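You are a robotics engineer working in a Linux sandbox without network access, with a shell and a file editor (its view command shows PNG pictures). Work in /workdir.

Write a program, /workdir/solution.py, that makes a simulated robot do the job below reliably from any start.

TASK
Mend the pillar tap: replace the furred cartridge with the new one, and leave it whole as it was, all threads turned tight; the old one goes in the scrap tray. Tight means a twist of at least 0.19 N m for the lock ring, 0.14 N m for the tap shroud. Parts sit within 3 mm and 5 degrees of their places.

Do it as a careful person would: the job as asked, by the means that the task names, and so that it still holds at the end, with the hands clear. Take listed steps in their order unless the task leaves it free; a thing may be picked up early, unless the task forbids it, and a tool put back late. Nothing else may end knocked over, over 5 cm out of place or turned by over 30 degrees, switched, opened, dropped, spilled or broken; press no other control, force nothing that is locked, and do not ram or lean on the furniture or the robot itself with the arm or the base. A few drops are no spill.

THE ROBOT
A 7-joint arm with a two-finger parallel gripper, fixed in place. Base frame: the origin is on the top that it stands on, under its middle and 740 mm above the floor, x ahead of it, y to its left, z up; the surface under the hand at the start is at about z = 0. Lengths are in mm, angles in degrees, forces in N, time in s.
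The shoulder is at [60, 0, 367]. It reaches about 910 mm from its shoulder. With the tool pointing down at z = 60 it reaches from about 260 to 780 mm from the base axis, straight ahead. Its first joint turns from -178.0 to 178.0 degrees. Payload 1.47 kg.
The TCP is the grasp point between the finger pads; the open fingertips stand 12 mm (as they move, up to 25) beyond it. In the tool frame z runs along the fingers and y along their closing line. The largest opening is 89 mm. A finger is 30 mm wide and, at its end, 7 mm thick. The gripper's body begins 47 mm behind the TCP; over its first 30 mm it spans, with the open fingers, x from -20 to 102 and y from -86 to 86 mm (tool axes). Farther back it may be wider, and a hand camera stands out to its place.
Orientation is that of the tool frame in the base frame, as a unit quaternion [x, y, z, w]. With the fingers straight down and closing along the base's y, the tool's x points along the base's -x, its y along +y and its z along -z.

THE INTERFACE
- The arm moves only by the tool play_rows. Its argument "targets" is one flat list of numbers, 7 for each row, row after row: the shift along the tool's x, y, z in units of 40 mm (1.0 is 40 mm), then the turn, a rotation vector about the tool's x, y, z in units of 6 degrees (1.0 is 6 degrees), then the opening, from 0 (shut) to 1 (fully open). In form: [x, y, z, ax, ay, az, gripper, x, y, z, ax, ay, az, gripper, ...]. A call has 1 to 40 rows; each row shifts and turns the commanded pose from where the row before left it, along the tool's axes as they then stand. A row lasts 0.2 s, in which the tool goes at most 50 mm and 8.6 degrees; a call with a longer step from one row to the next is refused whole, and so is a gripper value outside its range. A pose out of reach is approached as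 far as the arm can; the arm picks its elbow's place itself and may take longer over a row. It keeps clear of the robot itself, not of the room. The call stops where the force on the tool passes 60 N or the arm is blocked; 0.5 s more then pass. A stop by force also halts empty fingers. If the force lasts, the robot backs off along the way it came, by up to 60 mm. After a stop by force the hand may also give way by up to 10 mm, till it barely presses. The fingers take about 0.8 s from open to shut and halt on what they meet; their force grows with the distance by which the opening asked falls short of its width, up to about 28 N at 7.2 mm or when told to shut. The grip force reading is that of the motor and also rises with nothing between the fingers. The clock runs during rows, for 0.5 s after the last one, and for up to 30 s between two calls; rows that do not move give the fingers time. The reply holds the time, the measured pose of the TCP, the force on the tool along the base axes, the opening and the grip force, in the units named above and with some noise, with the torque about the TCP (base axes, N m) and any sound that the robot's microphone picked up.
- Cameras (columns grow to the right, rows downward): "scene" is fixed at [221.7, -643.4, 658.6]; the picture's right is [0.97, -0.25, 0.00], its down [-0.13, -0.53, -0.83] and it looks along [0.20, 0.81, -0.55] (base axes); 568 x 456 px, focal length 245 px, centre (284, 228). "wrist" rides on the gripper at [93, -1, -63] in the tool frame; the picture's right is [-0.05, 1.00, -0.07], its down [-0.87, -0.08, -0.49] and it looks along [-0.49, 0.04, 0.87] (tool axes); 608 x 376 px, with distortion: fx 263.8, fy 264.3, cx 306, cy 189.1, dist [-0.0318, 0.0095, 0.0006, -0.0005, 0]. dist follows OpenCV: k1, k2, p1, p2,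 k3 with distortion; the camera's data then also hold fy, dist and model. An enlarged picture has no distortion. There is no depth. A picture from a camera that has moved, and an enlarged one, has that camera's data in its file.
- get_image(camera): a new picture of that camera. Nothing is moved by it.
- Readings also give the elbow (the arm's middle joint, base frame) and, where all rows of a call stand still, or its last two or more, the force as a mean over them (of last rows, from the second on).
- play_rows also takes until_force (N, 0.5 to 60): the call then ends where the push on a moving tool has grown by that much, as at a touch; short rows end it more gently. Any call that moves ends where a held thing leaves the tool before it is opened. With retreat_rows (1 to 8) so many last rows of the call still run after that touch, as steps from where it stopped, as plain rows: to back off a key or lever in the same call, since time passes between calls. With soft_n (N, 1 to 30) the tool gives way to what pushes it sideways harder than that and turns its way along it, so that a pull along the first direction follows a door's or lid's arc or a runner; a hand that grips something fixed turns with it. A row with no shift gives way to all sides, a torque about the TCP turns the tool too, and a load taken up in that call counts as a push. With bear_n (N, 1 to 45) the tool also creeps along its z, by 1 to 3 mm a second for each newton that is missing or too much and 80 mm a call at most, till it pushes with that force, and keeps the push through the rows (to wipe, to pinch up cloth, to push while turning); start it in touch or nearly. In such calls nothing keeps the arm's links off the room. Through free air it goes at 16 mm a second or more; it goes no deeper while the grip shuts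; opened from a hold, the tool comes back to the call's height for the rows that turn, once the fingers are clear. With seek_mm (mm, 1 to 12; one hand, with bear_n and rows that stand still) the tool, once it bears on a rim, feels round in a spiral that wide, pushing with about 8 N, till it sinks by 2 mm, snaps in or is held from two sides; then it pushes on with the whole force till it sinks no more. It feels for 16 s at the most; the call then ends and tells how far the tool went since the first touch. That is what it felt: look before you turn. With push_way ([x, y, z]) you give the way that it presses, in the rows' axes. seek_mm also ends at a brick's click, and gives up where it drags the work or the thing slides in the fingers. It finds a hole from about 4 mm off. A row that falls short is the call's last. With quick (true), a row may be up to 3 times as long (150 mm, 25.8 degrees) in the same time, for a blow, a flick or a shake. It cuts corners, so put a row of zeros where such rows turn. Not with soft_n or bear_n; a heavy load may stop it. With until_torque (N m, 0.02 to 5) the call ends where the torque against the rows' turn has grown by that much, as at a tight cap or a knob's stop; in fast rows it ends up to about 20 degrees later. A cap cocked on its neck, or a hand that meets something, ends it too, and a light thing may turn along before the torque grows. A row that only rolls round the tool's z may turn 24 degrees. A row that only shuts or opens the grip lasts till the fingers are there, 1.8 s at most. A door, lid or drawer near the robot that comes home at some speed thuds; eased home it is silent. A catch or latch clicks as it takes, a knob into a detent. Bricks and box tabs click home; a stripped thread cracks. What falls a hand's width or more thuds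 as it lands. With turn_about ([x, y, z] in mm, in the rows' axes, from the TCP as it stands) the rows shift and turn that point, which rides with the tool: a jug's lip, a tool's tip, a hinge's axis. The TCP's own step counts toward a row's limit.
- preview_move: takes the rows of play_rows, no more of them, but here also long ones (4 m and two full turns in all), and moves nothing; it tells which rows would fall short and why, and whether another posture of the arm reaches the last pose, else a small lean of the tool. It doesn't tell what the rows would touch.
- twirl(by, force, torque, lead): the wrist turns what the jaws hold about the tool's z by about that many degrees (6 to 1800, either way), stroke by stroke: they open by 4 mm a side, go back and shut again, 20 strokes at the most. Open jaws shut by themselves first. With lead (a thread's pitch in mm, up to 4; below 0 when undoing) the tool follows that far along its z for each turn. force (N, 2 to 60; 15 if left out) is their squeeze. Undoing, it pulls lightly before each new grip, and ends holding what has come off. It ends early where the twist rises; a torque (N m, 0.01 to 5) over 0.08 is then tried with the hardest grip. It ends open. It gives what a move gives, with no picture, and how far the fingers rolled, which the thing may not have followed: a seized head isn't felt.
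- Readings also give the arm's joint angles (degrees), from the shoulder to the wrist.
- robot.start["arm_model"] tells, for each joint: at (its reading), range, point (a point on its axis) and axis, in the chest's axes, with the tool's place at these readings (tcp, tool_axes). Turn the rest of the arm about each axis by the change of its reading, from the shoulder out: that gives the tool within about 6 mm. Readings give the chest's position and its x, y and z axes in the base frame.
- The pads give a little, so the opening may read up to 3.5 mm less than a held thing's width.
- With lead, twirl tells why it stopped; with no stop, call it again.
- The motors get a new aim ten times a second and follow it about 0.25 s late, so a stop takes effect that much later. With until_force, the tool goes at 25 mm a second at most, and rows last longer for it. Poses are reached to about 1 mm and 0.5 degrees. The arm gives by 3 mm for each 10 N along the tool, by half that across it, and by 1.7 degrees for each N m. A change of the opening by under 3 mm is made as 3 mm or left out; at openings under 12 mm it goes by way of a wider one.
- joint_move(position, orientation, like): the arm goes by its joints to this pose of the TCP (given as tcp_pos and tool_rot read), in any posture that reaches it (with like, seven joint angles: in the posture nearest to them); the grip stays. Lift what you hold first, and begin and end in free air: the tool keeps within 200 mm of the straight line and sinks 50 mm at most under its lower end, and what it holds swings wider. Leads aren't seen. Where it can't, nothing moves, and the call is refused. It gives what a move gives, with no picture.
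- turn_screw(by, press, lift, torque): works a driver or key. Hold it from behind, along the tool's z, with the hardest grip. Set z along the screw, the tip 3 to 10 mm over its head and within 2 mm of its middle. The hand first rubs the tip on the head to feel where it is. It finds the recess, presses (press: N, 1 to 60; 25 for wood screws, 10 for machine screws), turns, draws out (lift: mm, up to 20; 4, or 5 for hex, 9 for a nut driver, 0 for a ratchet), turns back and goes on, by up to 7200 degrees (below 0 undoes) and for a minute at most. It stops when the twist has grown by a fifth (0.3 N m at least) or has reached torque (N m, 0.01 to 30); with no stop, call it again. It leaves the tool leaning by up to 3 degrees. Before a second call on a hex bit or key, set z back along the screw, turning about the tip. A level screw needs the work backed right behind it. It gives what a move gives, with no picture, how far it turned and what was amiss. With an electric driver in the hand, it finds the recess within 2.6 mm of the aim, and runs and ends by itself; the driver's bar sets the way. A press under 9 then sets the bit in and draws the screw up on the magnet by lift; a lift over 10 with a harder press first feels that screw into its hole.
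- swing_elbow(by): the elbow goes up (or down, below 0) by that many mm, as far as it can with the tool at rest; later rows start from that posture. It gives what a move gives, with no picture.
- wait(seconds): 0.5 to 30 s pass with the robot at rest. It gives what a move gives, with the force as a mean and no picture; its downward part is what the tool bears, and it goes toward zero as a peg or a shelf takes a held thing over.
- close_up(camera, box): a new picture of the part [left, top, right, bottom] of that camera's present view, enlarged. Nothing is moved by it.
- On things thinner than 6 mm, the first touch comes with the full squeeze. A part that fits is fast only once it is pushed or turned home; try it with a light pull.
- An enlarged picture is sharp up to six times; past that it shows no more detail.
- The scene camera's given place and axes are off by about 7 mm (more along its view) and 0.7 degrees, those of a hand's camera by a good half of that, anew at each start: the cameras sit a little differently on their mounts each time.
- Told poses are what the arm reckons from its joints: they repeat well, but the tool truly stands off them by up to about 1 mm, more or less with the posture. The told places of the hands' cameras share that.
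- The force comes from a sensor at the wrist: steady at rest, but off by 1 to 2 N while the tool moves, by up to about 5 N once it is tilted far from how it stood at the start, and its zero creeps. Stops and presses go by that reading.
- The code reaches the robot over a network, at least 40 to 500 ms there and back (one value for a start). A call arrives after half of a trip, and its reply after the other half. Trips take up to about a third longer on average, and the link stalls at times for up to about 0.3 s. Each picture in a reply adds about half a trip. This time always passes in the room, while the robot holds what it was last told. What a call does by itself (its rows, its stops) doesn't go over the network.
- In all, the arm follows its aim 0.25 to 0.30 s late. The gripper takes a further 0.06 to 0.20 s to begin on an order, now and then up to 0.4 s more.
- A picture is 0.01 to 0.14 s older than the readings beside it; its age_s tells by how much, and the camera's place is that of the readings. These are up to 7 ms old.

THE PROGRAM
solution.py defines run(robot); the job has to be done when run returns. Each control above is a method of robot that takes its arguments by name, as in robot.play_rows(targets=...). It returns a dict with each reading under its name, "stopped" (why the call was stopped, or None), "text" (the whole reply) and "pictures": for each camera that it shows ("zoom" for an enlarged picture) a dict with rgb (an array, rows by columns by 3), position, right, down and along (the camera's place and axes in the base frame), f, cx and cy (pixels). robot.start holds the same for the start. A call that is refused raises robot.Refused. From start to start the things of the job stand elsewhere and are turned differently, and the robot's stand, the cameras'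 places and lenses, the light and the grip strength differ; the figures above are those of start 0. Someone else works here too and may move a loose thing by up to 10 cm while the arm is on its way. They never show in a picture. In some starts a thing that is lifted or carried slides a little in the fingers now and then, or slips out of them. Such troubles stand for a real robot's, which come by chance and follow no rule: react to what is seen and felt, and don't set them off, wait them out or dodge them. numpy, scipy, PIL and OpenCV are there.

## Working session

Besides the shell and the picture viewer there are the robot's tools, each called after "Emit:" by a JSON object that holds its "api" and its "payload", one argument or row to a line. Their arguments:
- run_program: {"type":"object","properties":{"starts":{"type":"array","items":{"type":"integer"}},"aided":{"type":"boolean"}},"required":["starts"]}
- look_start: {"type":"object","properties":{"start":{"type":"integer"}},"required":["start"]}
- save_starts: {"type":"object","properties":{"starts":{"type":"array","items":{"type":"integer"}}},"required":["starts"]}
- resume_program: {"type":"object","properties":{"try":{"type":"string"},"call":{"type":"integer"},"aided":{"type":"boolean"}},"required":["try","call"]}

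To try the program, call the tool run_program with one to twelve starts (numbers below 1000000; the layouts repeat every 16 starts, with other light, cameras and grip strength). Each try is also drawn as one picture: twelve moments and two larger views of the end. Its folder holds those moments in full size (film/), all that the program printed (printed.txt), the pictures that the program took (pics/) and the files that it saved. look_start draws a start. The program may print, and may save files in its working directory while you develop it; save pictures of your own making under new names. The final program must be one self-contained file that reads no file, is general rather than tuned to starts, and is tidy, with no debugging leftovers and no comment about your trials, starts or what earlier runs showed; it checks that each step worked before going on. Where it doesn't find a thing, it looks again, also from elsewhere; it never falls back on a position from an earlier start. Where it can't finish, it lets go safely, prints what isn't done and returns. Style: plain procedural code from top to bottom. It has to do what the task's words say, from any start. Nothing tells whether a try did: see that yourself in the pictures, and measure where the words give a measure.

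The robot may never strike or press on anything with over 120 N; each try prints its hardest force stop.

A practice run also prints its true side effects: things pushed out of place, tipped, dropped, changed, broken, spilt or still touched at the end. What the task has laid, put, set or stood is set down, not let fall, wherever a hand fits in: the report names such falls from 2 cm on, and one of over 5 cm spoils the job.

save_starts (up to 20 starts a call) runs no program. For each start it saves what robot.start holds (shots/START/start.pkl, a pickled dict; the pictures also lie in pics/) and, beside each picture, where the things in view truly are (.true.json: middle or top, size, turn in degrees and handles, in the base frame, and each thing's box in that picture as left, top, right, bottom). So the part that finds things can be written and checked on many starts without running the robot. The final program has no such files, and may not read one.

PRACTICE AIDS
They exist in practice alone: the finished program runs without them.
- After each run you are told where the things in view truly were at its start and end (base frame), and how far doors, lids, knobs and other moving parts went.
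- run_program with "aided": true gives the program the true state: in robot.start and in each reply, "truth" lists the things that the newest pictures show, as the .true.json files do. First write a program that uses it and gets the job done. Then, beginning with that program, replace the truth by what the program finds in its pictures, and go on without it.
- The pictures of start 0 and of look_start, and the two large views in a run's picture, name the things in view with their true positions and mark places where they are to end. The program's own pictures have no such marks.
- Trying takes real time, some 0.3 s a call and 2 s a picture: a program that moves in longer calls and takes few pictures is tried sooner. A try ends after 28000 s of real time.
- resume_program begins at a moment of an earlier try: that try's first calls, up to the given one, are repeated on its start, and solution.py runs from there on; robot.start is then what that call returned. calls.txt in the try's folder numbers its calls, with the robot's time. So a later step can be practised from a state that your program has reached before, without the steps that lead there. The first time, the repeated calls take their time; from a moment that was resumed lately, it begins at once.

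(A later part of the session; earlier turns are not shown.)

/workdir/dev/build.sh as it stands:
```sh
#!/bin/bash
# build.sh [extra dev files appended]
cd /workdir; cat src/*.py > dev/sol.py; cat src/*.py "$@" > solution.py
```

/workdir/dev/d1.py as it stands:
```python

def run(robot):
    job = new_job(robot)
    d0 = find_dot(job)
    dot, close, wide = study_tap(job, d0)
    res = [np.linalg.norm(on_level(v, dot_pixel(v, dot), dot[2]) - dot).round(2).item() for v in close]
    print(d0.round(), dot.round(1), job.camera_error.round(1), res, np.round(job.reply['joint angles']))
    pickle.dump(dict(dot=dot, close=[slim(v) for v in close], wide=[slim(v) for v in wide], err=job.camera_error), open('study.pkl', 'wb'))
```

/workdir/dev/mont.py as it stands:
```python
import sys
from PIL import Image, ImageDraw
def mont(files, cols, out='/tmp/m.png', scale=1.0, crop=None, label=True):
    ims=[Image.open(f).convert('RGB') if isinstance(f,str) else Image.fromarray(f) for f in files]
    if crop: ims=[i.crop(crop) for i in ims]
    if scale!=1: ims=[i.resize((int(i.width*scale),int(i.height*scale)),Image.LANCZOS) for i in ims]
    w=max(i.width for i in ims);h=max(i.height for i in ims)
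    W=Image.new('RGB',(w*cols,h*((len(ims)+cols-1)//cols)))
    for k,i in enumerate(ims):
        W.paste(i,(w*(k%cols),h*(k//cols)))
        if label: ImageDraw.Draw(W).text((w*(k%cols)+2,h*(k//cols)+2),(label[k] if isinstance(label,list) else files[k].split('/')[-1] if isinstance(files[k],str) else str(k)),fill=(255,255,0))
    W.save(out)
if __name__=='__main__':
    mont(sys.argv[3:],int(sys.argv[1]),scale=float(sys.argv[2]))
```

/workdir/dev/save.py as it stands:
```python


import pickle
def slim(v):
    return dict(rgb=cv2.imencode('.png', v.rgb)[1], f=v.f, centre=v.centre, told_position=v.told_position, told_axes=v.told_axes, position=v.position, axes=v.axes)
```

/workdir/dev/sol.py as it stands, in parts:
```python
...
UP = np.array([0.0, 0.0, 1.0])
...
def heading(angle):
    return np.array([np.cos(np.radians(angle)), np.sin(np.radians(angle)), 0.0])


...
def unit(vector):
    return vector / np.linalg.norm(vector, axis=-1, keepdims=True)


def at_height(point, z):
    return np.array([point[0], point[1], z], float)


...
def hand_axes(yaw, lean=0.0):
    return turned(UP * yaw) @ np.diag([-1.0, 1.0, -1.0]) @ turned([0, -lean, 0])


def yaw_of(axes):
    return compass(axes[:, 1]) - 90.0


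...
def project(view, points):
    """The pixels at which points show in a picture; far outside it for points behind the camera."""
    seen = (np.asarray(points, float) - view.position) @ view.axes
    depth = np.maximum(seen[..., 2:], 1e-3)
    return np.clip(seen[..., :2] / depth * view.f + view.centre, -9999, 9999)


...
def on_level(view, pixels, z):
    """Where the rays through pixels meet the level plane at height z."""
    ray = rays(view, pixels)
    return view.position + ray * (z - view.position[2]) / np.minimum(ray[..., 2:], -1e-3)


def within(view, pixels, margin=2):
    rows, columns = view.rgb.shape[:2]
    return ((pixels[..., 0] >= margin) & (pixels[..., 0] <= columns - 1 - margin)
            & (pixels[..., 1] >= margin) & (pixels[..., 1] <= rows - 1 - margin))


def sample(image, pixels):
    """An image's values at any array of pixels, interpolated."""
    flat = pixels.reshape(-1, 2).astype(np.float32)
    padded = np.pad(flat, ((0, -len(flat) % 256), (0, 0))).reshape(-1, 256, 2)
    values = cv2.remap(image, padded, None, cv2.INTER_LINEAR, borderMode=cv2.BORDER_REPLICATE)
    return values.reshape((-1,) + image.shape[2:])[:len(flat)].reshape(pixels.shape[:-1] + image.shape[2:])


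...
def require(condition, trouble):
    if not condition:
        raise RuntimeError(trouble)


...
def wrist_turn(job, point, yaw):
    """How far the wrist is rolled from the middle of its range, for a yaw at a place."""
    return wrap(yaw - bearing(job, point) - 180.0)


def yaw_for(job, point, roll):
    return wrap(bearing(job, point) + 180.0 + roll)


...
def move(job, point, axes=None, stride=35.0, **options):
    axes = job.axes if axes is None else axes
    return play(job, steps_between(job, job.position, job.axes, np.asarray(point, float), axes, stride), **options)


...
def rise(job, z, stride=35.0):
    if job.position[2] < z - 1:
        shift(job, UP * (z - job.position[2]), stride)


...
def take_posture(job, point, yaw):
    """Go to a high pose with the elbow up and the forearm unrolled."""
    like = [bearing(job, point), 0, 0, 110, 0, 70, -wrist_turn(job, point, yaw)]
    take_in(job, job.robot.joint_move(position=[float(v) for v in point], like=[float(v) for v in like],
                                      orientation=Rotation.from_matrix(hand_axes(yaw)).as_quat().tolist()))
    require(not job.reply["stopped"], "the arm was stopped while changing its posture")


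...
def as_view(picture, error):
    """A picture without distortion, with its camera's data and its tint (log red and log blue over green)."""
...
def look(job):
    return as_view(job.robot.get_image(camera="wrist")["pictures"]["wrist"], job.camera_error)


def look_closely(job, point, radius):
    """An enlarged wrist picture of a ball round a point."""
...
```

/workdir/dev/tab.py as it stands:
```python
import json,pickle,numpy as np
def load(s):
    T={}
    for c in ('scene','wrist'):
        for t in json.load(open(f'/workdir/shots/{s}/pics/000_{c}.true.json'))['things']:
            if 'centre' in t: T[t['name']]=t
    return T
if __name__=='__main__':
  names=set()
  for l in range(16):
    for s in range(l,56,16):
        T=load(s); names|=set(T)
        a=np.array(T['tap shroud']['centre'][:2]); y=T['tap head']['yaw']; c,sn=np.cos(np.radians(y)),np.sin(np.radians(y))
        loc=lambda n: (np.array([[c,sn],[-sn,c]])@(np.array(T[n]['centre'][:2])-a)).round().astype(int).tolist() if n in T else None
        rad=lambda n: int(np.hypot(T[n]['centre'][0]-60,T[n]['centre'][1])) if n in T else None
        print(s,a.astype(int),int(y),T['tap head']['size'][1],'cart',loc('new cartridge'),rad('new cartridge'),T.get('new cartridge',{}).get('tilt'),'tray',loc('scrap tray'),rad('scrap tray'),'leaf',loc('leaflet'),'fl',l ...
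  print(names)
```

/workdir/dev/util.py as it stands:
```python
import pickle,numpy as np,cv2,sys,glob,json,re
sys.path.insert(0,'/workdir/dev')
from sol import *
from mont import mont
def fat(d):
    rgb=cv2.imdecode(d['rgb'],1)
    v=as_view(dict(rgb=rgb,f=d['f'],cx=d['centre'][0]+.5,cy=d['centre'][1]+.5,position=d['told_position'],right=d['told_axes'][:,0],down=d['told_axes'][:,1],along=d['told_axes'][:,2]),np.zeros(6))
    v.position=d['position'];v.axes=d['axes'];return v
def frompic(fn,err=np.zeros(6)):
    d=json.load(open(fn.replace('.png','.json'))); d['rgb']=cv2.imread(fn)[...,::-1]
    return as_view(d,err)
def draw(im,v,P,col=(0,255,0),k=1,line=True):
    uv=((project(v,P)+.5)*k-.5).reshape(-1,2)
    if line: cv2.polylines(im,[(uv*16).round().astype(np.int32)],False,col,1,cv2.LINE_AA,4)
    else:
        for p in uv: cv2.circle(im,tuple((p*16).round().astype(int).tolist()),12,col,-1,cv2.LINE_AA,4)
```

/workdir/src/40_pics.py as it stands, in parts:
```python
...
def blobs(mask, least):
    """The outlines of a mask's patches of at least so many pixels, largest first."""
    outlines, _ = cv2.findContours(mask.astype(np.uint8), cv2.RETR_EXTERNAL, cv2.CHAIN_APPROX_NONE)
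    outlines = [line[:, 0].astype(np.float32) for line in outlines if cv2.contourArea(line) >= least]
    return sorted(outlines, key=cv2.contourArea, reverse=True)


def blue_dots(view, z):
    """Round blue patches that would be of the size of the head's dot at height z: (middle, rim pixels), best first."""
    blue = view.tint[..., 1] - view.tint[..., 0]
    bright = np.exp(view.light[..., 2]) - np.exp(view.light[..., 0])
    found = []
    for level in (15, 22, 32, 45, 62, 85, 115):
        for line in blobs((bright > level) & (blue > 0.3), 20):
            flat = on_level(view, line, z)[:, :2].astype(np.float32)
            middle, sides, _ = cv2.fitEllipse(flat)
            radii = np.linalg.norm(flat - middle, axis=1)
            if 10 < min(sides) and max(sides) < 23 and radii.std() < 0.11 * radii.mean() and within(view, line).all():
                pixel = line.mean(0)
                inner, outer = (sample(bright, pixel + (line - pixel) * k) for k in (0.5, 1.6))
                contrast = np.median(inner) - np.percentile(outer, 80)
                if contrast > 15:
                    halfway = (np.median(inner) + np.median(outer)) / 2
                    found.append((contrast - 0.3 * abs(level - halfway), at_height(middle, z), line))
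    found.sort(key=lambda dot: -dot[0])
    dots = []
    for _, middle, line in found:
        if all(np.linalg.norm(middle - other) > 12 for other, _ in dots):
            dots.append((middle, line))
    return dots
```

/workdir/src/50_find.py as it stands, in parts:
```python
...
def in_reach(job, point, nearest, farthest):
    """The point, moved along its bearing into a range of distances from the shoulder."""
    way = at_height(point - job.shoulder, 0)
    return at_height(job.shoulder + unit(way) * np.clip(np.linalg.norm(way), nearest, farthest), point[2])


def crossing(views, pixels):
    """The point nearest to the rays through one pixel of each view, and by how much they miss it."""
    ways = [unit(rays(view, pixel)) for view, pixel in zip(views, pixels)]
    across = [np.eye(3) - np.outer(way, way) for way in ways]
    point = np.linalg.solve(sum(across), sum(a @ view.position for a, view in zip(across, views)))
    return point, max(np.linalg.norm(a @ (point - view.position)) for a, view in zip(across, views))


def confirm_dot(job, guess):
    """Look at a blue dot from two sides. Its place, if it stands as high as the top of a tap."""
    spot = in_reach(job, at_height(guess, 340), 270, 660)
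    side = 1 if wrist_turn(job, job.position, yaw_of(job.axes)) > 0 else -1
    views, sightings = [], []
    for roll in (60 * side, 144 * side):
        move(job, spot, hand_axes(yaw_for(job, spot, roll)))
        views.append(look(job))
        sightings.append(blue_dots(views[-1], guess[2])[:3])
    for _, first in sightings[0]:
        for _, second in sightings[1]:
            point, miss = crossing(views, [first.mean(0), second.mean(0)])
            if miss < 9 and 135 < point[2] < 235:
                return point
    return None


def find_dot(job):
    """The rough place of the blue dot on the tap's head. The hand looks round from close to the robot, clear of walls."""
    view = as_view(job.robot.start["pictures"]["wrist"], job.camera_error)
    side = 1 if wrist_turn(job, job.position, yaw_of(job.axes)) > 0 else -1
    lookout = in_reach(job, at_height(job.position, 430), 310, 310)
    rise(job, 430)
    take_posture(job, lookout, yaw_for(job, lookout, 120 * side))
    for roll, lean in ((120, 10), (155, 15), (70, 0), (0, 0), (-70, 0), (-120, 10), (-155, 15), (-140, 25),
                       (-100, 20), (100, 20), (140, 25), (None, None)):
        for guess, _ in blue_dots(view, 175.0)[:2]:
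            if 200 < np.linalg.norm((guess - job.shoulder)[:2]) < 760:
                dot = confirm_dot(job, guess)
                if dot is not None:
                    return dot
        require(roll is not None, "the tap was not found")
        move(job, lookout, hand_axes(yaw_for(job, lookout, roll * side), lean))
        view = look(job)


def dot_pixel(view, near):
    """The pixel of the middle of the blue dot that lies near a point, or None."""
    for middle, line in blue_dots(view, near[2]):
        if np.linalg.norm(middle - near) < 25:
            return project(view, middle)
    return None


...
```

View /tmp/m.png

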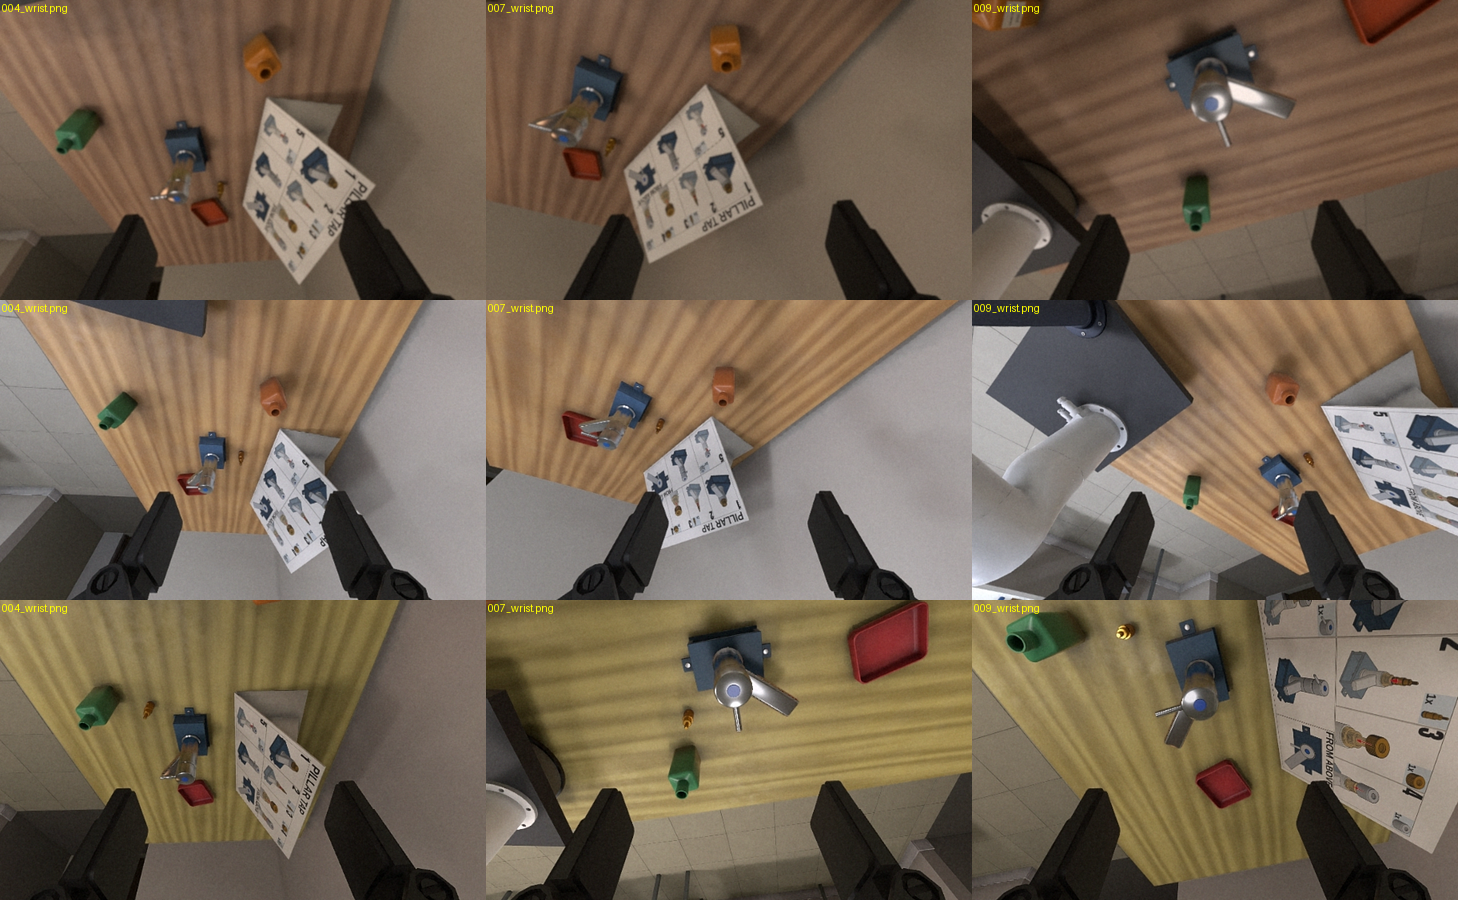

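```bash
cd /workdir && cat > dev/t.py <<'E'
from util import *
for fn,p in (('runs/022_start19/pics/009_wrist.png',(299,129)),('runs/022_start42/pics/007_wrist.png',(309,113)),('runs/022_start42/pics/009_wrist.png',(285,131)),('runs/022_start25/pics/004_wrist.png',(259,230)),('runs/022_start25/pics/007_wrist.png',(156,177))):
    im=cv2.imread(fn)[...,::-1].astype(float)
    print(fn)
    for dx in range(-14,15,2):
        c=im[p[1]-1:p[1]+2,p[0]+dx].mean(0); print('  ',dx,c.round(),np.log((c[2]+6)/(c[0]+6)).round(2),end=';')
    print()
E
python dev/t.py; ls shots/0/pics; python - <<'E'
import json
print(json.load(open('/workdir/shots/0/pics/000_wrist.true.json')))
E
```

```text
runs/022_start19/pics/009_wrist.png
   -14 [92. 87. 81.] -0.12;   -12 [92. 87. 83.] -0.1;   -10 [95. 91. 95.] 0.0;   -8 [ 84.  90. 114.] 0.28;   -6 [ 96. 109. 141.] 0.37;   -4 [ 94. 108. 140.] 0.38;   -2 [ 98. 111. 143.] 0.36;   0 [ 97. 111. 143.] 0.36;   2 [104. 115. 147.] 0.32;   4 [109. 120. 152.] 0.31;   6 [114. 123. 150.] 0.26;   8 [147. 148. 165.] 0.11;   10 [224. 217. 216.] -0.03;   12 [243. 232. 226.] -0.07;   14 [238. 226. 220.] -0.08;
runs/022_start42/pics/007_wrist.png
   -14 [104. 104.  98.] -0.06;   -12 [123. 119. 118.] -0.03;   -10 [154. 151. 152.] -0.01;   -8 [155. 157. 174.] 0.11;   -6 [130. 136. 177.] 0.3;   -4 [128. 136. 177.] 0.31;   -2 [129. 135. 178.] 0.31;   0 [130. 137. 179.] 0.31;   2 [126. 134. 176.] 0.32;   4 [131. 139. 180.] 0.31;   6 [130. 137. 178.] 0.3;   8 [116. 117. 146.] 0.22;   10 [178. 178. 184.] 0.03;   12 [134. 130. 130.] -0.03;   14 [109. 105. 103.] -0.06;
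runs/022_start42/pics/009_wrist.png
   -14 [131. 128. 131.] -0.0;   -12 [132. 130. 131.] -0.0;   -10 [124. 125. 127.] 0.02;   -8 [ 71.  77. 109.] 0.41;   -6 [ 60.  77. 134.] 0.75;   -4 [ 56.  72. 132.] 0.81;   -2 [ 55.  74. 135.] 0.84;   0 [ 52.  72. 133.] 0.87;   2 [ 50.  69. 131.] 0.9;   4 [ 47.  66. 131.] 0.95;   6 [ 48.  65. 120.] 0.85;   8 [57. 62. 78.] 0.28;   10 [71. 68. 62.] -0.13;   12 [68. 65. 57.] -0.17;   14 [66. 63. 54.] -0.18;
runs/022_start25/pics/004_wrist.png
   -14 [115.  97.  95.] -0.19;   -12 [115.  78.  72.] -0.44;   -10 [104.  84.  75.] -0.3;   -8 [98. 88. 82.] -0.17;   -6 [106.  97.  88.] -0.17;   -4 [91. 82. 76.] -0.17;   -2 [84. 76. 69.] -0.18;   0 [113. 101.  92.] -0.19;   2 [112.  98.  88.] -0.23;   4 [123. 119. 118.] -0.04;   6 [140. 142. 148.] 0.05;   8 [109. 100.  95.] -0.12;   10 [125.  98.  77.] -0.45;   12 [130.  98.  70.] -0.58;   14 [142. 111.  80.] -0.54;
runs/022_start25/pics/007_wrist.png
   -14 [87. 85. 84.] -0.04;   -12 [85. 85. 86.] 0.01;   -10 [81. 83. 90.] 0.09;   -8 [79. 86. 98.] 0.21;   -6 [78. 86. 97.] 0.2;   -4 [82. 83. 89.] 0.08;   -2 [82. 83. 83.] 0.01;   0 [86. 85. 82.] -0.05;   2 [108. 102.  98.] -0.1;   4 [125. 117. 115.] -0.08;   6 [129. 126. 129.] 0.0;   8 [128. 128. 135.] 0.05;   10 [117. 113. 110.] -0.06;   12 [135. 115.  95.] -0.34;   14 [143. 114.  83.] -0.51;
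000_scene.json
000_scene.png
000_scene.true.json
000_wrist.json
000_wrist.png
000_wrist.true.json
{'time_s': 0.0, 'things': [{'name': 'new cartridge', 'centre': [614.0, 179.0, 32.0], 'size': [21.0, 21.0, 64.0], 'yaw': -95.0, 'tilt': 0, 'foot_top_z': [0.0, 64.0], 'box': [422, 175, 444, 197]}, {'name': 'tap shroud', 'centre': [468.0, 89.0, 128.0], 'size': [46.0, 46.0, 33.0], 'yaw': 137.0, 'tilt': 0, 'foot_top_z': [112.0, 145.0], 'box': [404, 109, 440, 145]}, {'name': 'tap head', 'centre': [465.0, 72.0, 162.0], 'size': [47.0, 82.0, 34.0], 'yaw': -10.0, 'tilt': 0, 'foot_top_z': [145.0, 180.0], 'box': [395, 114, 467, 161]}, {'name': 'scrap tray', 'top': [652.0, 56.0, 4.0], 'size': [115.0, 80.0], 'yaw': 122.0}, {'name': 'shampoo flask', 'centre': [277.0, -57.0, 60.0], 'size': [50.0, 50.0, 120.0], 'yaw': -4.0, 'tilt': 0, 'foot_top_z': [0.0, 120.0]}, {'name': 'scrap tray', 'centre': [652.0, 56.0, 11.0], 'size': [121.0, 86.0, 23.0], 'yaw': 122.0, 'tilt': 0, 'foot_top_z': [0.0, 23.0], 'box': [332, 172, 402, 232]}]}
```

```bash
cd /workdir && python - <<'E'
import re
p='src/40_pics.py'; s=open(p).read()
s=s.replace("(bright > level) & (blue > 0.3), 20)","(bright > level) & (blue > 0.1), 20)")
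s+='''

def blue_bases(view):
    """Blue patches on the wooden top that are of the size of the tap's base, likeliest first."""
    blue = view.tint[..., 1] - view.tint[..., 0]
    found = []
    for line in blobs(blue > 0.1, 60):
        hull = cv2.convexHull(line)[:, 0]
        flat = on_level(view, hull, 15.0)[:, :2].astype(np.float32)
        around = np.median(sample(blue, hull.mean(0) + (hull - hull.mean(0)) * 1.4))
        middle, sides, _ = cv2.minAreaRect(flat)
        if 55 < min(sides) and max(sides) < 220 and around < -0.4:
            found.append((around, at_height(middle, 175.0)))
    return [middle for _, middle in sorted(found, key=lambda base: base[0])]
'''
open(p,'w').write(s)
E
dev/build.sh; cat > dev/t.py <<'E'
from util import *
from tab import load
for s in range(56):
    a=np.array(load(s)['tap shroud']['centre'][:2])
    out=[]
    for c in ('wrist','scene'):
        v=frompic(f'shots/{s}/pics/000_{c}.png')
        out.append([int(np.linalg.norm(m[:2]-a)) for m in blue_bases(v)])
        if c=='wrist': out.append([int(np.linalg.norm(m[:2]-a)) for m,_ in blue_dots(v,175.)])
    print(s,out,end=' | ' if s%2==0 else '\n')
E
python dev/t.py
```

```text
0 [[7], [4], [3]] | 1 [[], [], [8]]
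2 [[], [], []] | 3 [[12], [7], [10]]
4 [[32], [6], []] | 5 [[7], [5], [15]]
6 [[5], [3], [32]] | 7 [[8], [4], [28]]
8 [[20], [10], [15]] | 9 [[5], [5], [9]]
10 [[7], [4], [19]] | 11 [[5], [], [20]]
12 [[4], [1], [12]] | 13 [[24], [11], [22]]
14 [[11], [7], [11]] | 15 [[10], [9], [40]]
16 [[11], [11], [9]] | 17 [[9], [3], [47]]
18 [[25], [], [42]] | 19 [[9], [], [26]]
20 [[34], [], []] | 21 [[], [4], [9]]
22 [[], [4], [34]] | 23 [[4], [1], [7]]
24 [[2, 262], [4], [14]] | 25 [[12], [], [7]]
26 [[19], [15], [18]] | 27 [[12], [7], [17]]
28 [[9], [10], [10]] | 29 [[], [4], [30]]
30 [[31], [4], [25]] | 31 [[27], [4], [46]]
32 [[10], [14], [11]] | 33 [[2], [3], [23]]
34 [[34], [7], []] | 35 [[11, 215], [], [22]]
36 [[], [], []] | 37 [[], [13], []]
38 [[30], [2], [21]] | 39 [[2, 288], [9], [23]]
40 [[16], [10], [26]] | 41 [[], [8], []]
42 [[6], [], [21]] | 43 [[2], [14], [15]]
44 [[1, 247], [3], [32]] | 45 [[], [11], [12]]
46 [[20], [5], [19, 213]] | 47 [[37], [2], []]
48 [[19], [7], [16]] | 49 [[4], [1], [15]]
50 [[8], [2], []] | 51 [[3], [3], [17]]
52 [[34], [3], []] | 53 [[4], [6], [1]]
54 [[12], [4], [6]] | 55 [[10], [4], [18]]
```

```bash
cd /workdir && python - <<'E'
p='src/50_find.py'; s=open(p).read()
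a=s.index("def confirm_dot"); b=s.index("def dot_pixel")
s=s[:a]+'''def confirm_dot(job, guess):
    """Look for a blue dot from several sides. Its place, if it stands as high as the top of a tap."""
    spot = in_reach(job, at_height(guess, 340), 270, 660)
    side = 1 if wrist_turn(job, job.position, yaw_of(job.axes)) > 0 else -1
    earlier = []
    for roll in (60, 144, 10):
        move(job, spot, hand_axes(yaw_for(job, spot, roll * side)))
        view = look_closely(job, guess, 90)
        sightings = [(view, line.mean(0)) for _, line in blue_dots(view, guess[2])[:3]]
        for sighting in sightings:
            for other in earlier:
                point, miss = crossing(*zip(sighting, other))
                if miss < 9 and 135 < point[2] < 235:
                    return point
        earlier += sightings
    return None


def find_dot(job):
    """The rough place of the blue dot on the tap's head. The hand looks round from close to the robot, clear of walls."""
    views = [as_view(job.robot.start["pictures"][camera], job.camera_error) for camera in ("wrist", "scene")]
    side = 1 if wrist_turn(job, job.position, yaw_of(job.axes)) > 0 else -1
    lookout = in_reach(job, at_height(job.position, 430), 310, 310)
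    rise(job, 430)
    take_posture(job, lookout, yaw_for(job, lookout, 120 * side))
    for roll, lean in ((120, 10), (155, 15), (70, 0), (0, 0), (-70, 0), (-120, 10), (-155, 15), (-140, 25),
                       (-100, 20), (100, 20), (140, 25), (None, None)):
        guesses = [middle for middle, _ in blue_dots(views[0], 175.0)[:1]]
        for guess in guesses + [middle for view in views for middle in blue_bases(view)[:1]]:
            if 200 < np.linalg.norm((guess - job.shoulder)[:2]) < 760:
                dot = confirm_dot(job, guess)
                if dot is not None:
                    return dot
        require(roll is not None, "the tap was not found")
        move(job, lookout, hand_axes(yaw_for(job, lookout, roll * side), lean))
        views = [look(job)]


'''+s[b:]
open(p,'w').write(s)
E
dev/build.sh dev/save.py dev/d1.py
```

```text
(no output)
```

Emit:
{"api": "run_program", "payload": {
  "starts": [19,25,42,46,47,36],
  "aided": true
}}

```text
start 19: the program ran to its end; ended at 55 s after 44 calls; force stops 0; side effects: none; picture: runs/023_start19/film.png
truly, at the start (base frame, mm): new cartridge middle [657.0, 155.0, 31.0], turned -118.0 degrees; tap shroud middle [503.0, 98.0, 122.0], turned 159.0 degrees; tap head middle [502.0, 81.0, 155.0], turned -2.0 degrees; scrap tray top [787.0, 95.0, 4.0], turned 15.0 degrees; hand wash flask middle [285.0, 300.0, 60.0], turned 33.0 degrees; leaflet middle [604.0, 345.0, 124.0], turned -15.0 degrees
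truly, at the end (base frame, mm): new cartridge middle [657.0, 155.0, 31.0], turned -118.0 degrees; tap shroud middle [503.0, 98.0, 122.0], turned 159.0 degrees; tap head middle [502.0, 81.0, 155.0], turned -2.0 degrees; scrap tray top [787.0, 95.0, 4.0], turned 15.0 degrees; leaflet middle [604.0, 345.0, 124.0], turned -15.0 degrees; shampoo flask middle [382.0, -117.0, 60.0], turned -18.0 degrees; hand wash flask middle [285.0, 300.0, 60.0], turned 33.0 degrees; scrap tray middle [787.0, 95.0, 11.0], turned 15.0 degrees
[503.  98. 172.] [502.9  97.7 171. ] [-0.9  1.   3.2  0.5  0.2  0. ] [0.13, 0.26, 0.16, 0.08, 0.09, 0.42, 0.1, 0.22, 0.1, 0.03] [ 23.   6. -10. 130.   1.  44. -91.]

start 25: the program ran to its end; ended at 67 s after 44 calls; force stops 0; side effects: none; picture: runs/023_start25/film.png
truly, at the start (base frame, mm): new cartridge middle [494.0, 367.0, 30.0], turned -50.0 degrees; tap shroud middle [505.0, 270.0, 120.0], turned -141.0 degrees; tap head middle [508.0, 254.0, 152.0], turned 11.0 degrees; scrap tray top [717.0, 214.0, 4.0], turned 22.0 degrees; hand wash flask middle [241.0, 388.0, 60.0], turned 48.0 degrees
truly, at the end (base frame, mm): new cartridge middle [494.0, 367.0, 30.0], turned -50.0 degrees; tap shroud middle [505.0, 270.0, 120.0], turned -141.0 degrees; tap head middle [508.0, 254.0, 152.0], turned 11.0 degrees; scrap tray top [717.0, 214.0, 4.0], turned 22.0 degrees; scrap tray middle [717.0, 214.0, 13.0], turned 22.0 degrees; leaflet middle [576.0, 571.0, 140.0], turned 3.0 degrees; hand wash flask middle [241.0, 388.0, 60.0], turned 48.0 degrees; shampoo flask middle [381.0, 4.0, 60.0], turned 47.0 degrees
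[503. 268. 181.] [505.1 270.1 167.9] [ 2.3 -4.   1.5  0.3  0.3 -0.1] [0.33, 0.36, 0.2, 0.54, 0.12, 0.19, 0.32, 0.31, 0.18, 0.09] [ 37.  18.  -6. 114.   2.  48. -92.]

start 42: the program ran to its end; ended at 57 s after 44 calls; force stops 0; side effects: none; picture: runs/023_start42/film.png
truly, at the start (base frame, mm): new cartridge middle [405.0, 153.0, 22.0], turned 162.0 degrees; tap shroud middle [470.0, 264.0, 111.0], turned 101.0 degrees; tap head middle [474.0, 248.0, 143.0], turned 13.0 degrees; scrap tray top [742.0, 305.0, -4.0], turned 30.0 degrees; hand wash flask middle [95.0, 344.0, 52.0], turned 22.0 degrees; leaflet middle [496.0, 482.0, 116.0], turned 14.0 degrees
truly, at the end (base frame, mm): new cartridge middle [405.0, 153.0, 22.0], turned 162.0 degrees; tap shroud middle [470.0, 264.0, 111.0], turned 101.0 degrees; tap head middle [474.0, 248.0, 143.0], turned 13.0 degrees; scrap tray top [742.0, 305.0, -4.0], turned 30.0 degrees; leaflet middle [496.0, 482.0, 116.0], turned 14.0 degrees; shampoo flask middle [400.0, 51.0, 52.0], turned 18.0 degrees; scrap tray middle [742.0, 305.0, 4.0], turned 30.0 degrees
[471. 265. 162.] [470.5 263.7 159.6] [-1.  -0.3  1.   0.1 -0.2 -0.1] [0.32, 0.82, 0.12, 0.75, 0.62, 0.58, 0.27, 0.6, 0.25, 0.35] [ 34.  13.  -2. 122.   1.  45. -91.]

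start 46: the program ran to its end; ended at 60 s after 44 calls; force stops 0; side effects: none; picture: runs/023_start46/film.png
truly, at the start (base frame, mm): new cartridge middle [315.0, -324.0, 28.0], turned -162.0 degrees; tap shroud middle [434.0, -279.0, 125.0], turned -155.0 degrees; tap head middle [437.0, -261.0, 160.0], turned 169.0 degrees; scrap tray top [193.0, -306.0, -1.0], turned 151.0 degrees; shampoo flask middle [601.0, -118.0, 55.0], turned -144.0 degrees; scrap tray middle [193.0, -306.0, 7.0], turned 151.0 degrees; leaflet middle [353.0, -553.0, 135.0], turned 163.0 degrees
truly, at the end (base frame, mm): new cartridge middle [315.0, -324.0, 28.0], turned -162.0 degrees; tap shroud middle [434.0, -279.0, 125.0], turned -155.0 degrees; tap head middle [437.0, -261.0, 160.0], turned 169.0 degrees; scrap tray top [193.0, -306.0, -1.0], turned 151.0 degrees; shampoo flask middle [601.0, -118.0, 55.0], turned -144.0 degrees; leaflet middle [353.0, -553.0, 135.0], turned 163.0 degrees; scrap tray middle [193.0, -306.0, 7.0], turned 151.0 degrees; hand wash flask middle [685.0, -444.0, 55.0], turned -171.0 degrees
[ 435. -280.  190.] [ 433.2 -279.   177.6] [ 3.2 -2.9 -4.6  0.1  0.  -0.5] [0.92, 0.09, 0.23, 0.51, 0.18, 0.53, 0.18, 0.39, 0.4, 0.35] [ -9.   8. -28. 126.   6.  46.  86.]

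start 47: the program ran to its end; ended at 71 s after 44 calls; force stops 0; side effects: none; picture: runs/023_start47/film.png
truly, at the start (base frame, mm): new cartridge middle [459.0, 294.0, 28.0], turned -40.0 degrees; tap shroud middle [436.0, 373.0, 127.0], turned -73.0 degrees; tap head middle [426.0, 388.0, 163.0], turned -148.0 degrees; scrap tray top [280.0, 351.0, -1.0], turned 83.0 degrees; scrap tray middle [280.0, 351.0, 7.0], turned 83.0 degrees; leaflet middle [466.0, 89.0, 118.0], turned -161.0 degrees; shampoo flask middle [422.0, 629.0, 55.0], turned -121.0 degrees
truly, at the end (base frame, mm): new cartridge middle [459.0, 294.0, 28.0], turned -40.0 degrees; tap shroud middle [436.0, 373.0, 127.0], turned -73.0 degrees; tap head middle [426.0, 388.0, 163.0], turned -148.0 degrees; scrap tray top [280.0, 351.0, -1.0], turned 83.0 degrees; scrap tray middle [280.0, 351.0, 7.0], turned 83.0 degrees; shampoo flask middle [422.0, 629.0, 55.0], turned -121.0 degrees; leaflet middle [466.0, 89.0, 118.0], turned -161.0 degrees; hand wash flask middle [717.0, 394.0, 55.0], turned -128.0 degrees
[435. 374. 183.] [434.5 372.  180. ] [-2.   0.  -2.8  0.1  0.   0.2] [1.07, 0.57, 0.43, 0.3, 1.12, 0.42, 0.33, 0.82, 0.34, 0.38] [ 31.  18.  14. 112.  -6.  51. -86.]

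start 36: the program ran to its end; ended at 60 s after 48 calls; force stops 0; side effects: none; picture: runs/023_start36/film.png
truly, at the start (base frame, mm): new cartridge middle [70.0, 599.0, 31.0], turned -175.0 degrees; tap shroud middle [126.0, 639.0, 126.0], turned -76.0 degrees; tap head middle [109.0, 634.0, 160.0], turned -76.0 degrees; scrap tray top [126.0, 362.0, 3.0], turned -88.0 degrees; leaflet middle [347.0, 608.0, 129.0], turned -74.0 degrees
truly, at the end (base frame, mm): new cartridge middle [70.0, 599.0, 31.0], turned -175.0 degrees; tap shroud middle [126.0, 639.0, 126.0], turned -76.0 degrees; tap head middle [109.0, 634.0, 160.0], turned -76.0 degrees; scrap tray top [126.0, 362.0, 3.0], turned -88.0 degrees; leaflet middle [347.0, 608.0, 129.0], turned -74.0 degrees; scrap tray middle [126.0, 362.0, 10.0], turned -88.0 degrees; hand wash flask middle [265.0, 924.0, 59.0], turned -84.0 degrees
[126. 640. 180.] [126.2 638.7 177. ] [-2.7 -0.1  2.2  0.3  0.1 -0.1] [0.42, 0.13, 0.25, 0.19, 0.15, 0.33, 0.5, 0.16, 0.28, 0.24] [ 61.  44.  34.  77. -25.  66. -76.]
```

```bash
cd /workdir && cat >> dev/util.py <<'E'
def studies():
    out={}
    for fn in sorted(glob.glob('/workdir/runs/02[1-3]_start*/study.pkl')):
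        out[int(re.search(r'start(\d+)',fn)[1])]=fn
    return dict(sorted(out.items()))
def study(s):
    d=pickle.load(open(studies()[s],'rb'))
    return d['dot'],[fat(v) for v in d['close']],[fat(v) for v in d['wide']]
E
cat > dev/t.py <<'E'
from util import *
print(list(studies()))
ims=[]
for s in (47,19):
    dot,close,wide=study(s)
    ims+=[cv2.resize(v.rgb,(300,int(300*v.rgb.shape[0]/v.rgb.shape[1]))) for v in close]
mont(ims,5)
E
python dev/t.py
```

```text
[0, 1, 2, 4, 5, 6, 7, 8, 11, 12, 13, 19, 25, 36, 42, 46, 47]
```

View /tmp/m.png

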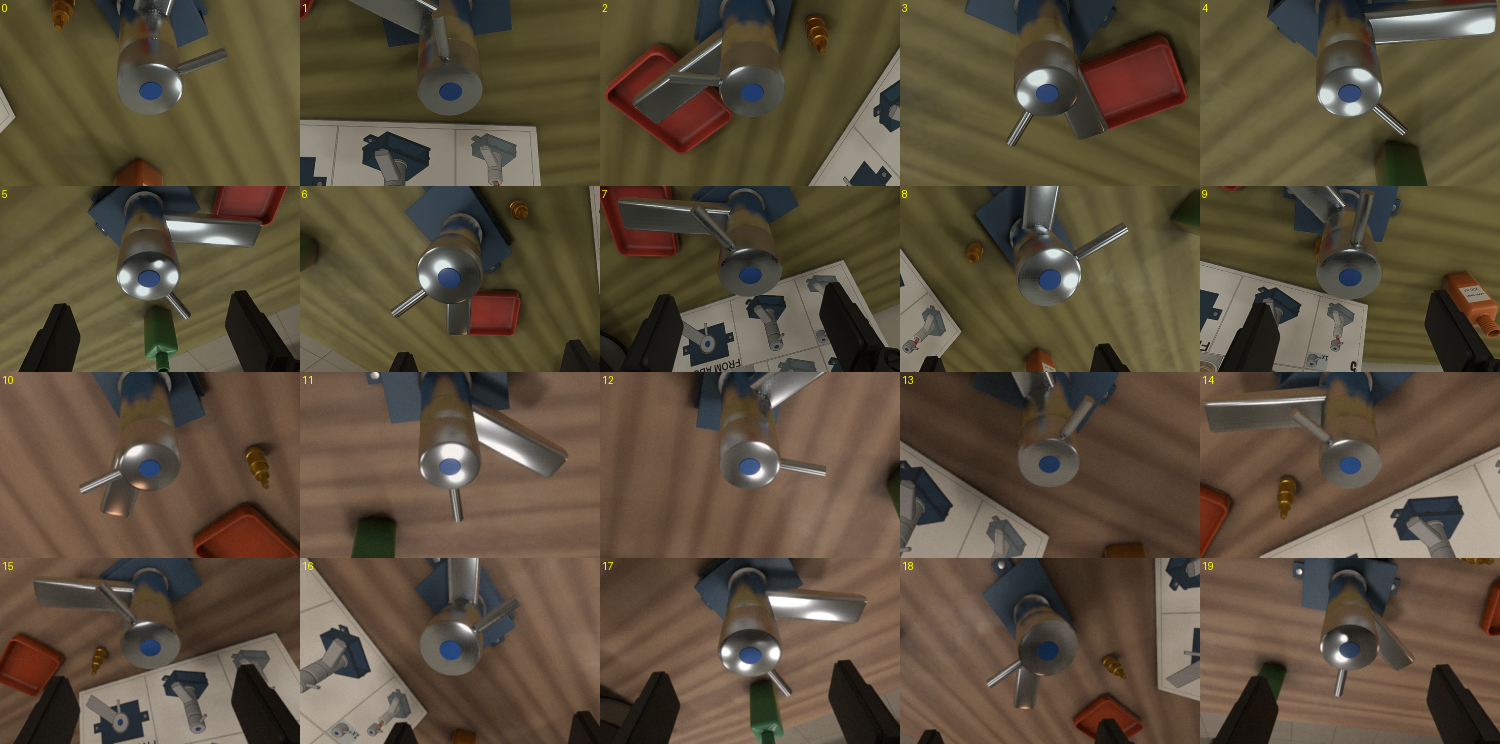

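```bash
cd /workdir && cat > dev/t.py <<'E'
from util import *
from tab import load
from scipy.optimize import minimize
def shade(v):
    if not hasattr(v,'shade'): v.shade=np.dstack([v.light[...,1],2*v.tint])
    return v.shade
def edge(v,P,N,gap):
    a,b=project(v,P-N*gap),project(v,P+N*gap)
    d=np.linalg.norm(sample(shade(v),a)-sample(shade(v),b),axis=-1)*within(v,a)
    return d/(d+0.3)
def rim(views,dot,r,dz):
    N=np.array([heading(a) for a in range(0,360,6)])
    return np.mean([edge(v,dot+N*r-UP*dz,N,0.5).mean() for v in views])
def rod(views,dot,th,s,z0,z1,rho):
    t=np.linspace(0,1,14)[:,None]
    A,B=dot+(heading(th)*28-UP*z0)*s,dot+(heading(th)*55-UP*z1)*s
    P=A+(B-A)*t; tot=[]
    for v in views:
        n=unit(np.cross(B-A,P-v.position))
        tot.append(np.sqrt(edge(v,P+n*rho*s,n,.5).mean()*edge(v,P-n*rho*s,n,.5).mean()))
    return np.mean(tot)
for st in studies():
    dot,close,wide=study(st); T=load(st); h=T['tap head']
    s0=(h['foot_top_z'][1]-T['new cartridge']['foot_top_z'][0])/179.6 if 'new cartridge' in T else 1
    best=max((rim(close,dot,r,dz),r,dz) for r in np.arange(21,26.5,.1) for dz in (0,.5,1,1.5,2,2.5))
    s=best[1]/23.6
    r=max((minimize(lambda x:-rod(close,dot,x[0],s,*x[1:]),[h['yaw']-90,z0,z1,4],method='Nelder-Mead',options=dict(initial_simplex=np.array([h['yaw']-90,z0,z1,4])+np.r_[np.zeros((1,4)),np.diag([1,1,1,.4])],xatol=.05,fatol=1e-4)) for z0,z1 in ((12,7),(14,9))),key=lambda r:-r.fun)
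    print(st,h['size'],round(s0,3),np.round(best,2),round(s,3),h['yaw']-90,r.x.round(1),round(-r.fun,2))
E
time python dev/t.py
```

```text
0 [47.0, 82.0, 34.0] 1.002 [ 0.6 22.5  1. ] 0.953 -100.0 [-99.6   9.8   7.7   3.9] 0.6
1 [48.0, 83.0, 35.0] 1.008 [ 0.54 22.7   1.  ] 0.962 -80.0 [-80.    9.9   7.8   4.2] 0.59
2 [48.0, 83.0, 35.0] 1.013 [ 0.57 22.5   1.  ] 0.953 -133.0 [-133.3   10.6    8.     4. ] 0.55
4 [47.0, 82.0, 34.0] 0.991 [ 0.53 22.2   1.  ] 0.941 -166.0 [-165.8    9.7    7.8    4. ] 0.57
5 [49.0, 85.0, 35.0] 1.036 [ 0.57 23.1   1.  ] 0.979 -57.0 [-56.6  10.3   8.1   4.3] 0.54
6 [47.0, 82.0, 34.0] 0.997 [ 0.52 22.5   1.  ] 0.953 -94.0 [-93.9   8.    7.6   3.6] 0.53
7 [46.0, 80.0, 33.0] 0.969 [ 0.58 21.7   1.  ] 0.919 -95.0 [-94.4   8.2   7.1   3.4] 0.59
8 [47.0, 81.0, 34.0] 0.986 [ 0.5 22.   1. ] 0.932 -83.0 [-82.6  11.    8.8   4.2] 0.48
11 [50.0, 88.0, 36.0] 1.063 [ 0.53 23.9   1.5 ] 1.013 -102.0 [-100.8    8.6    6.5    3.5] 0.55
12 [46.0, 80.0, 33.0] 0.969 [ 0.56 21.7   1.  ] 0.919 -78.0 [-77.7   8.7   6.8   3.6] 0.55
13 [45.0, 79.0, 33.0] 0.958 [ 0.6 21.6  1. ] 0.915 -100.0 [-99.8  10.5   7.9   4.2] 0.6
19 [45.0, 79.0, 33.0] 0.952 [ 0.49 21.4   1.  ] 0.907 -92.0 [-91.6   8.8   7.3   3.5] 0.49
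25 [44.0, 77.0, 32.0] 0.935 [ 0.56 21.    1.  ] 0.89 -79.0 [-78.1   8.6   7.5   3.8] 0.56
36 [47.0, 82.0, 34.0] 0.991 [ 0.53 22.2   1.  ] 0.941 -166.0 [-165.5   10.2    7.6    3.9] 0.57
42 [44.0, 77.0, 32.0] 0.93 [ 0.51 21.    1.  ] 0.89 -77.0 [-76.6  10.    8.4   4.3] 0.55
46 [48.0, 84.0, 35.0] 1.019 [ 0.5 22.6  1.5] 0.958 79.0 [79.4  8.7  7.1  3.3] 0.53
47 [49.0, 85.0, 35.0] 1.03 [ 0.5 23.   1.5] 0.975 -238.0 [-237.5    9.8    7.8    3.8] 0.53
real	0m15.222s
user	0m14.926s
sys	0m0.130s
```

```bash
cd /workdir && cat > dev/t.py <<'E'
from util import *
ims=[]
for s in (4,12,11,46):
    dot,close,wide=study(s)
    ims+=[v.rgb for v in wide]
mont(ims,5,scale=.52)
E
python dev/t.py
```

```text
(no output)
```

View /tmp/m.png

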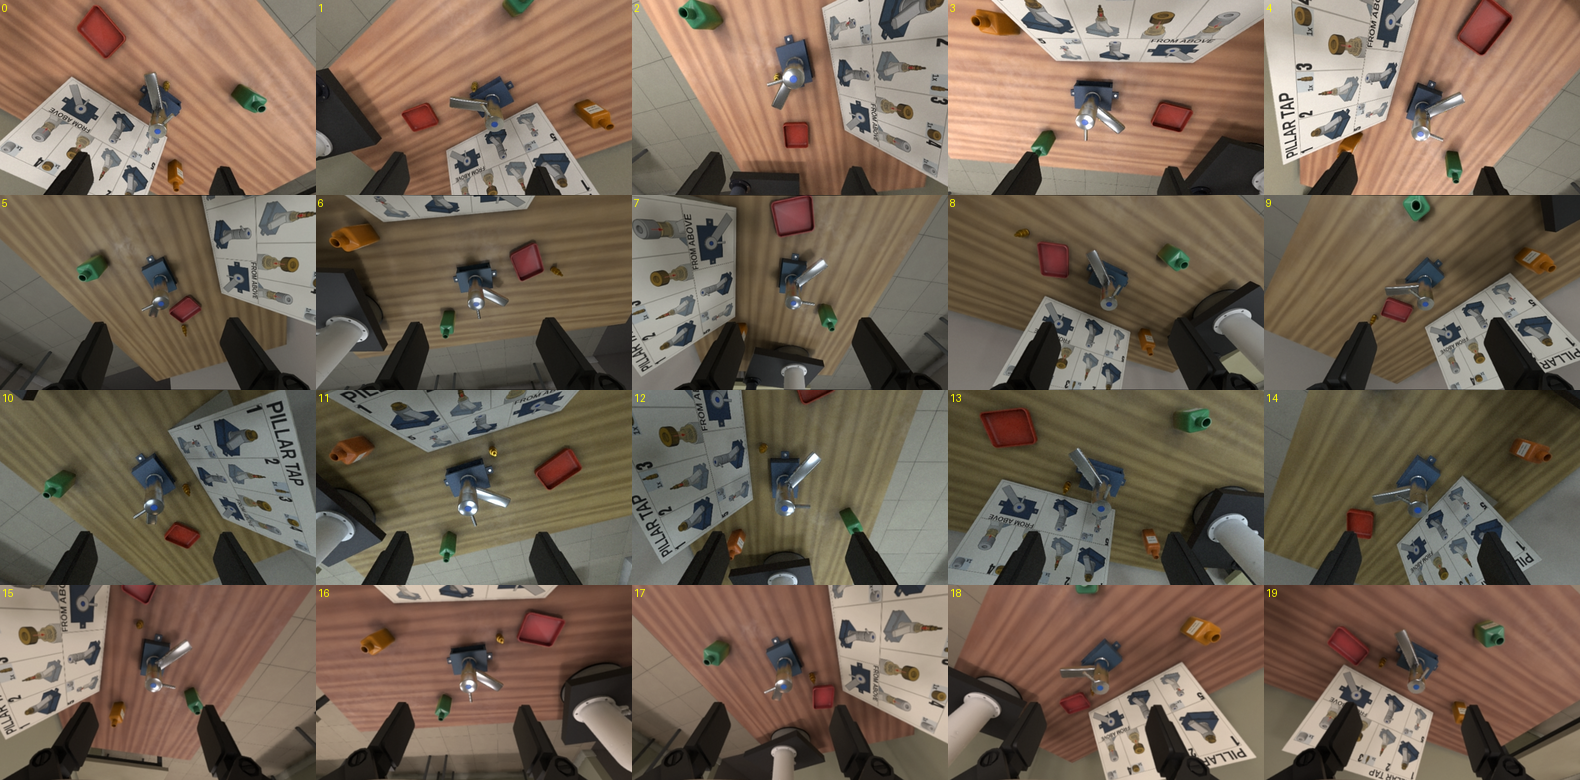

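```bash
cd /workdir && cat > dev/t.py <<'E'
from util import *
from tab import load
from scipy.optimize import minimize
def shade(v):
    if not hasattr(v,'shade'): v.shade=np.dstack([v.light[...,1],2*v.tint])
    return v.shade
def edge(v,P,N,gap):
    a,b=project(v,P-N*gap),project(v,P+N*gap)
    d=np.linalg.norm(sample(shade(v),a)-sample(shade(v),b),axis=-1)*within(v,a)
    return d/(d+0.3)
def strip(views,foot,th,s,z0,z1,w,gap=.8):
    t=np.linspace(0,1,14)[:,None]
    A,B=foot+(heading(th)*45+UP*z0)*s,foot+(heading(th)*105+UP*z1)*s
    P=A+(B-A)*t; n=heading(th+90)
    return np.mean([np.sqrt(edge(v,P+n*w*s,n,gap).mean()*edge(v,P-n*w*s,n,gap).mean()) for v in views])
ims=[]
for st in studies():
    dot,close,wide=study(st); T=load(st); h=T['tap head']
    s=(h['foot_top_z'][1]-T['new cartridge']['foot_top_z'][0])/179.6
    foot=dot-UP*179.6*s
    _,th,z0,z1=max((strip(close,foot,h['yaw']-90+d,s,z0,z0+dz,15,1.5),h['yaw']-90+d,z0,z0+dz) for d in range(40,62,2) for z0 in (85,90,95,100,105) for dz in (0,6,12))
    r=minimize(lambda x:-strip(close,foot,x[0],s,*x[1:]),[th,z0,z1,15],method='Nelder-Mead',options=dict(initial_simplex=np.array([th,z0,z1,15])+np.r_[np.zeros((1,4)),np.diag([1,2,2,1])],xatol=.05,fatol=1e-4))
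    print(st,round(r.x[0]-h['yaw']+90,1),r.x[1:].round(1),round(-r.fun,2))
E
time python dev/t.py; python dev/mont.py 3 0.85 $(ls runs/003_start0/pics/*zoom.png | head -6); ls runs/011_start0/pics/*.png
```

```text
0 50.1 [96.2 95.1 15.4] 0.33
1 50.2 [96.1 94.7 15.8] 0.36
2 50.1 [96.3 96.2 15.4] 0.33
4 50.1 [95.7 94.7 15.3] 0.39
5 50.6 [96.2 95.4 15.2] 0.33
6 50.0 [96.1 94.8 15.5] 0.37
7 50.4 [95.6 94.2 15.4] 0.39
8 50.6 [95.7 93.9 15.1] 0.29
11 50.9 [95.1 95.  15.6] 0.36
12 50.3 [95.9 95.1 15. ] 0.38
13 50.5 [95.3 94.2 15.6] 0.33
19 50.2 [95.8 94.4 15.2] 0.34
25 50.6 [96.  94.  15.7] 0.4
36 50.0 [95.5 94.4 15.5] 0.41
42 50.7 [97.1 95.6 15.2] 0.39
46 50.5 [96.3 95.9 15. ] 0.34
47 50.6 [94.5 94.4 15.7] 0.35
runs/011_start0/pics/160_wrist.png
runs/011_start0/pics/172_zoom.png
runs/011_start0/pics/180_zoom.png
runs/011_start0/pics/183_zoom.png
runs/011_start0/pics/186_zoom.png
runs/011_start0/pics/189_zoom.png
runs/011_start0/pics/194_zoom.png
runs/011_start0/pics/198_zoom.png
runs/011_start0/pics/212_zoom.png
runs/011_start0/pics/215_zoom.png
real	0m9.151s
user	0m9.065s
sys	0m0.144s
```

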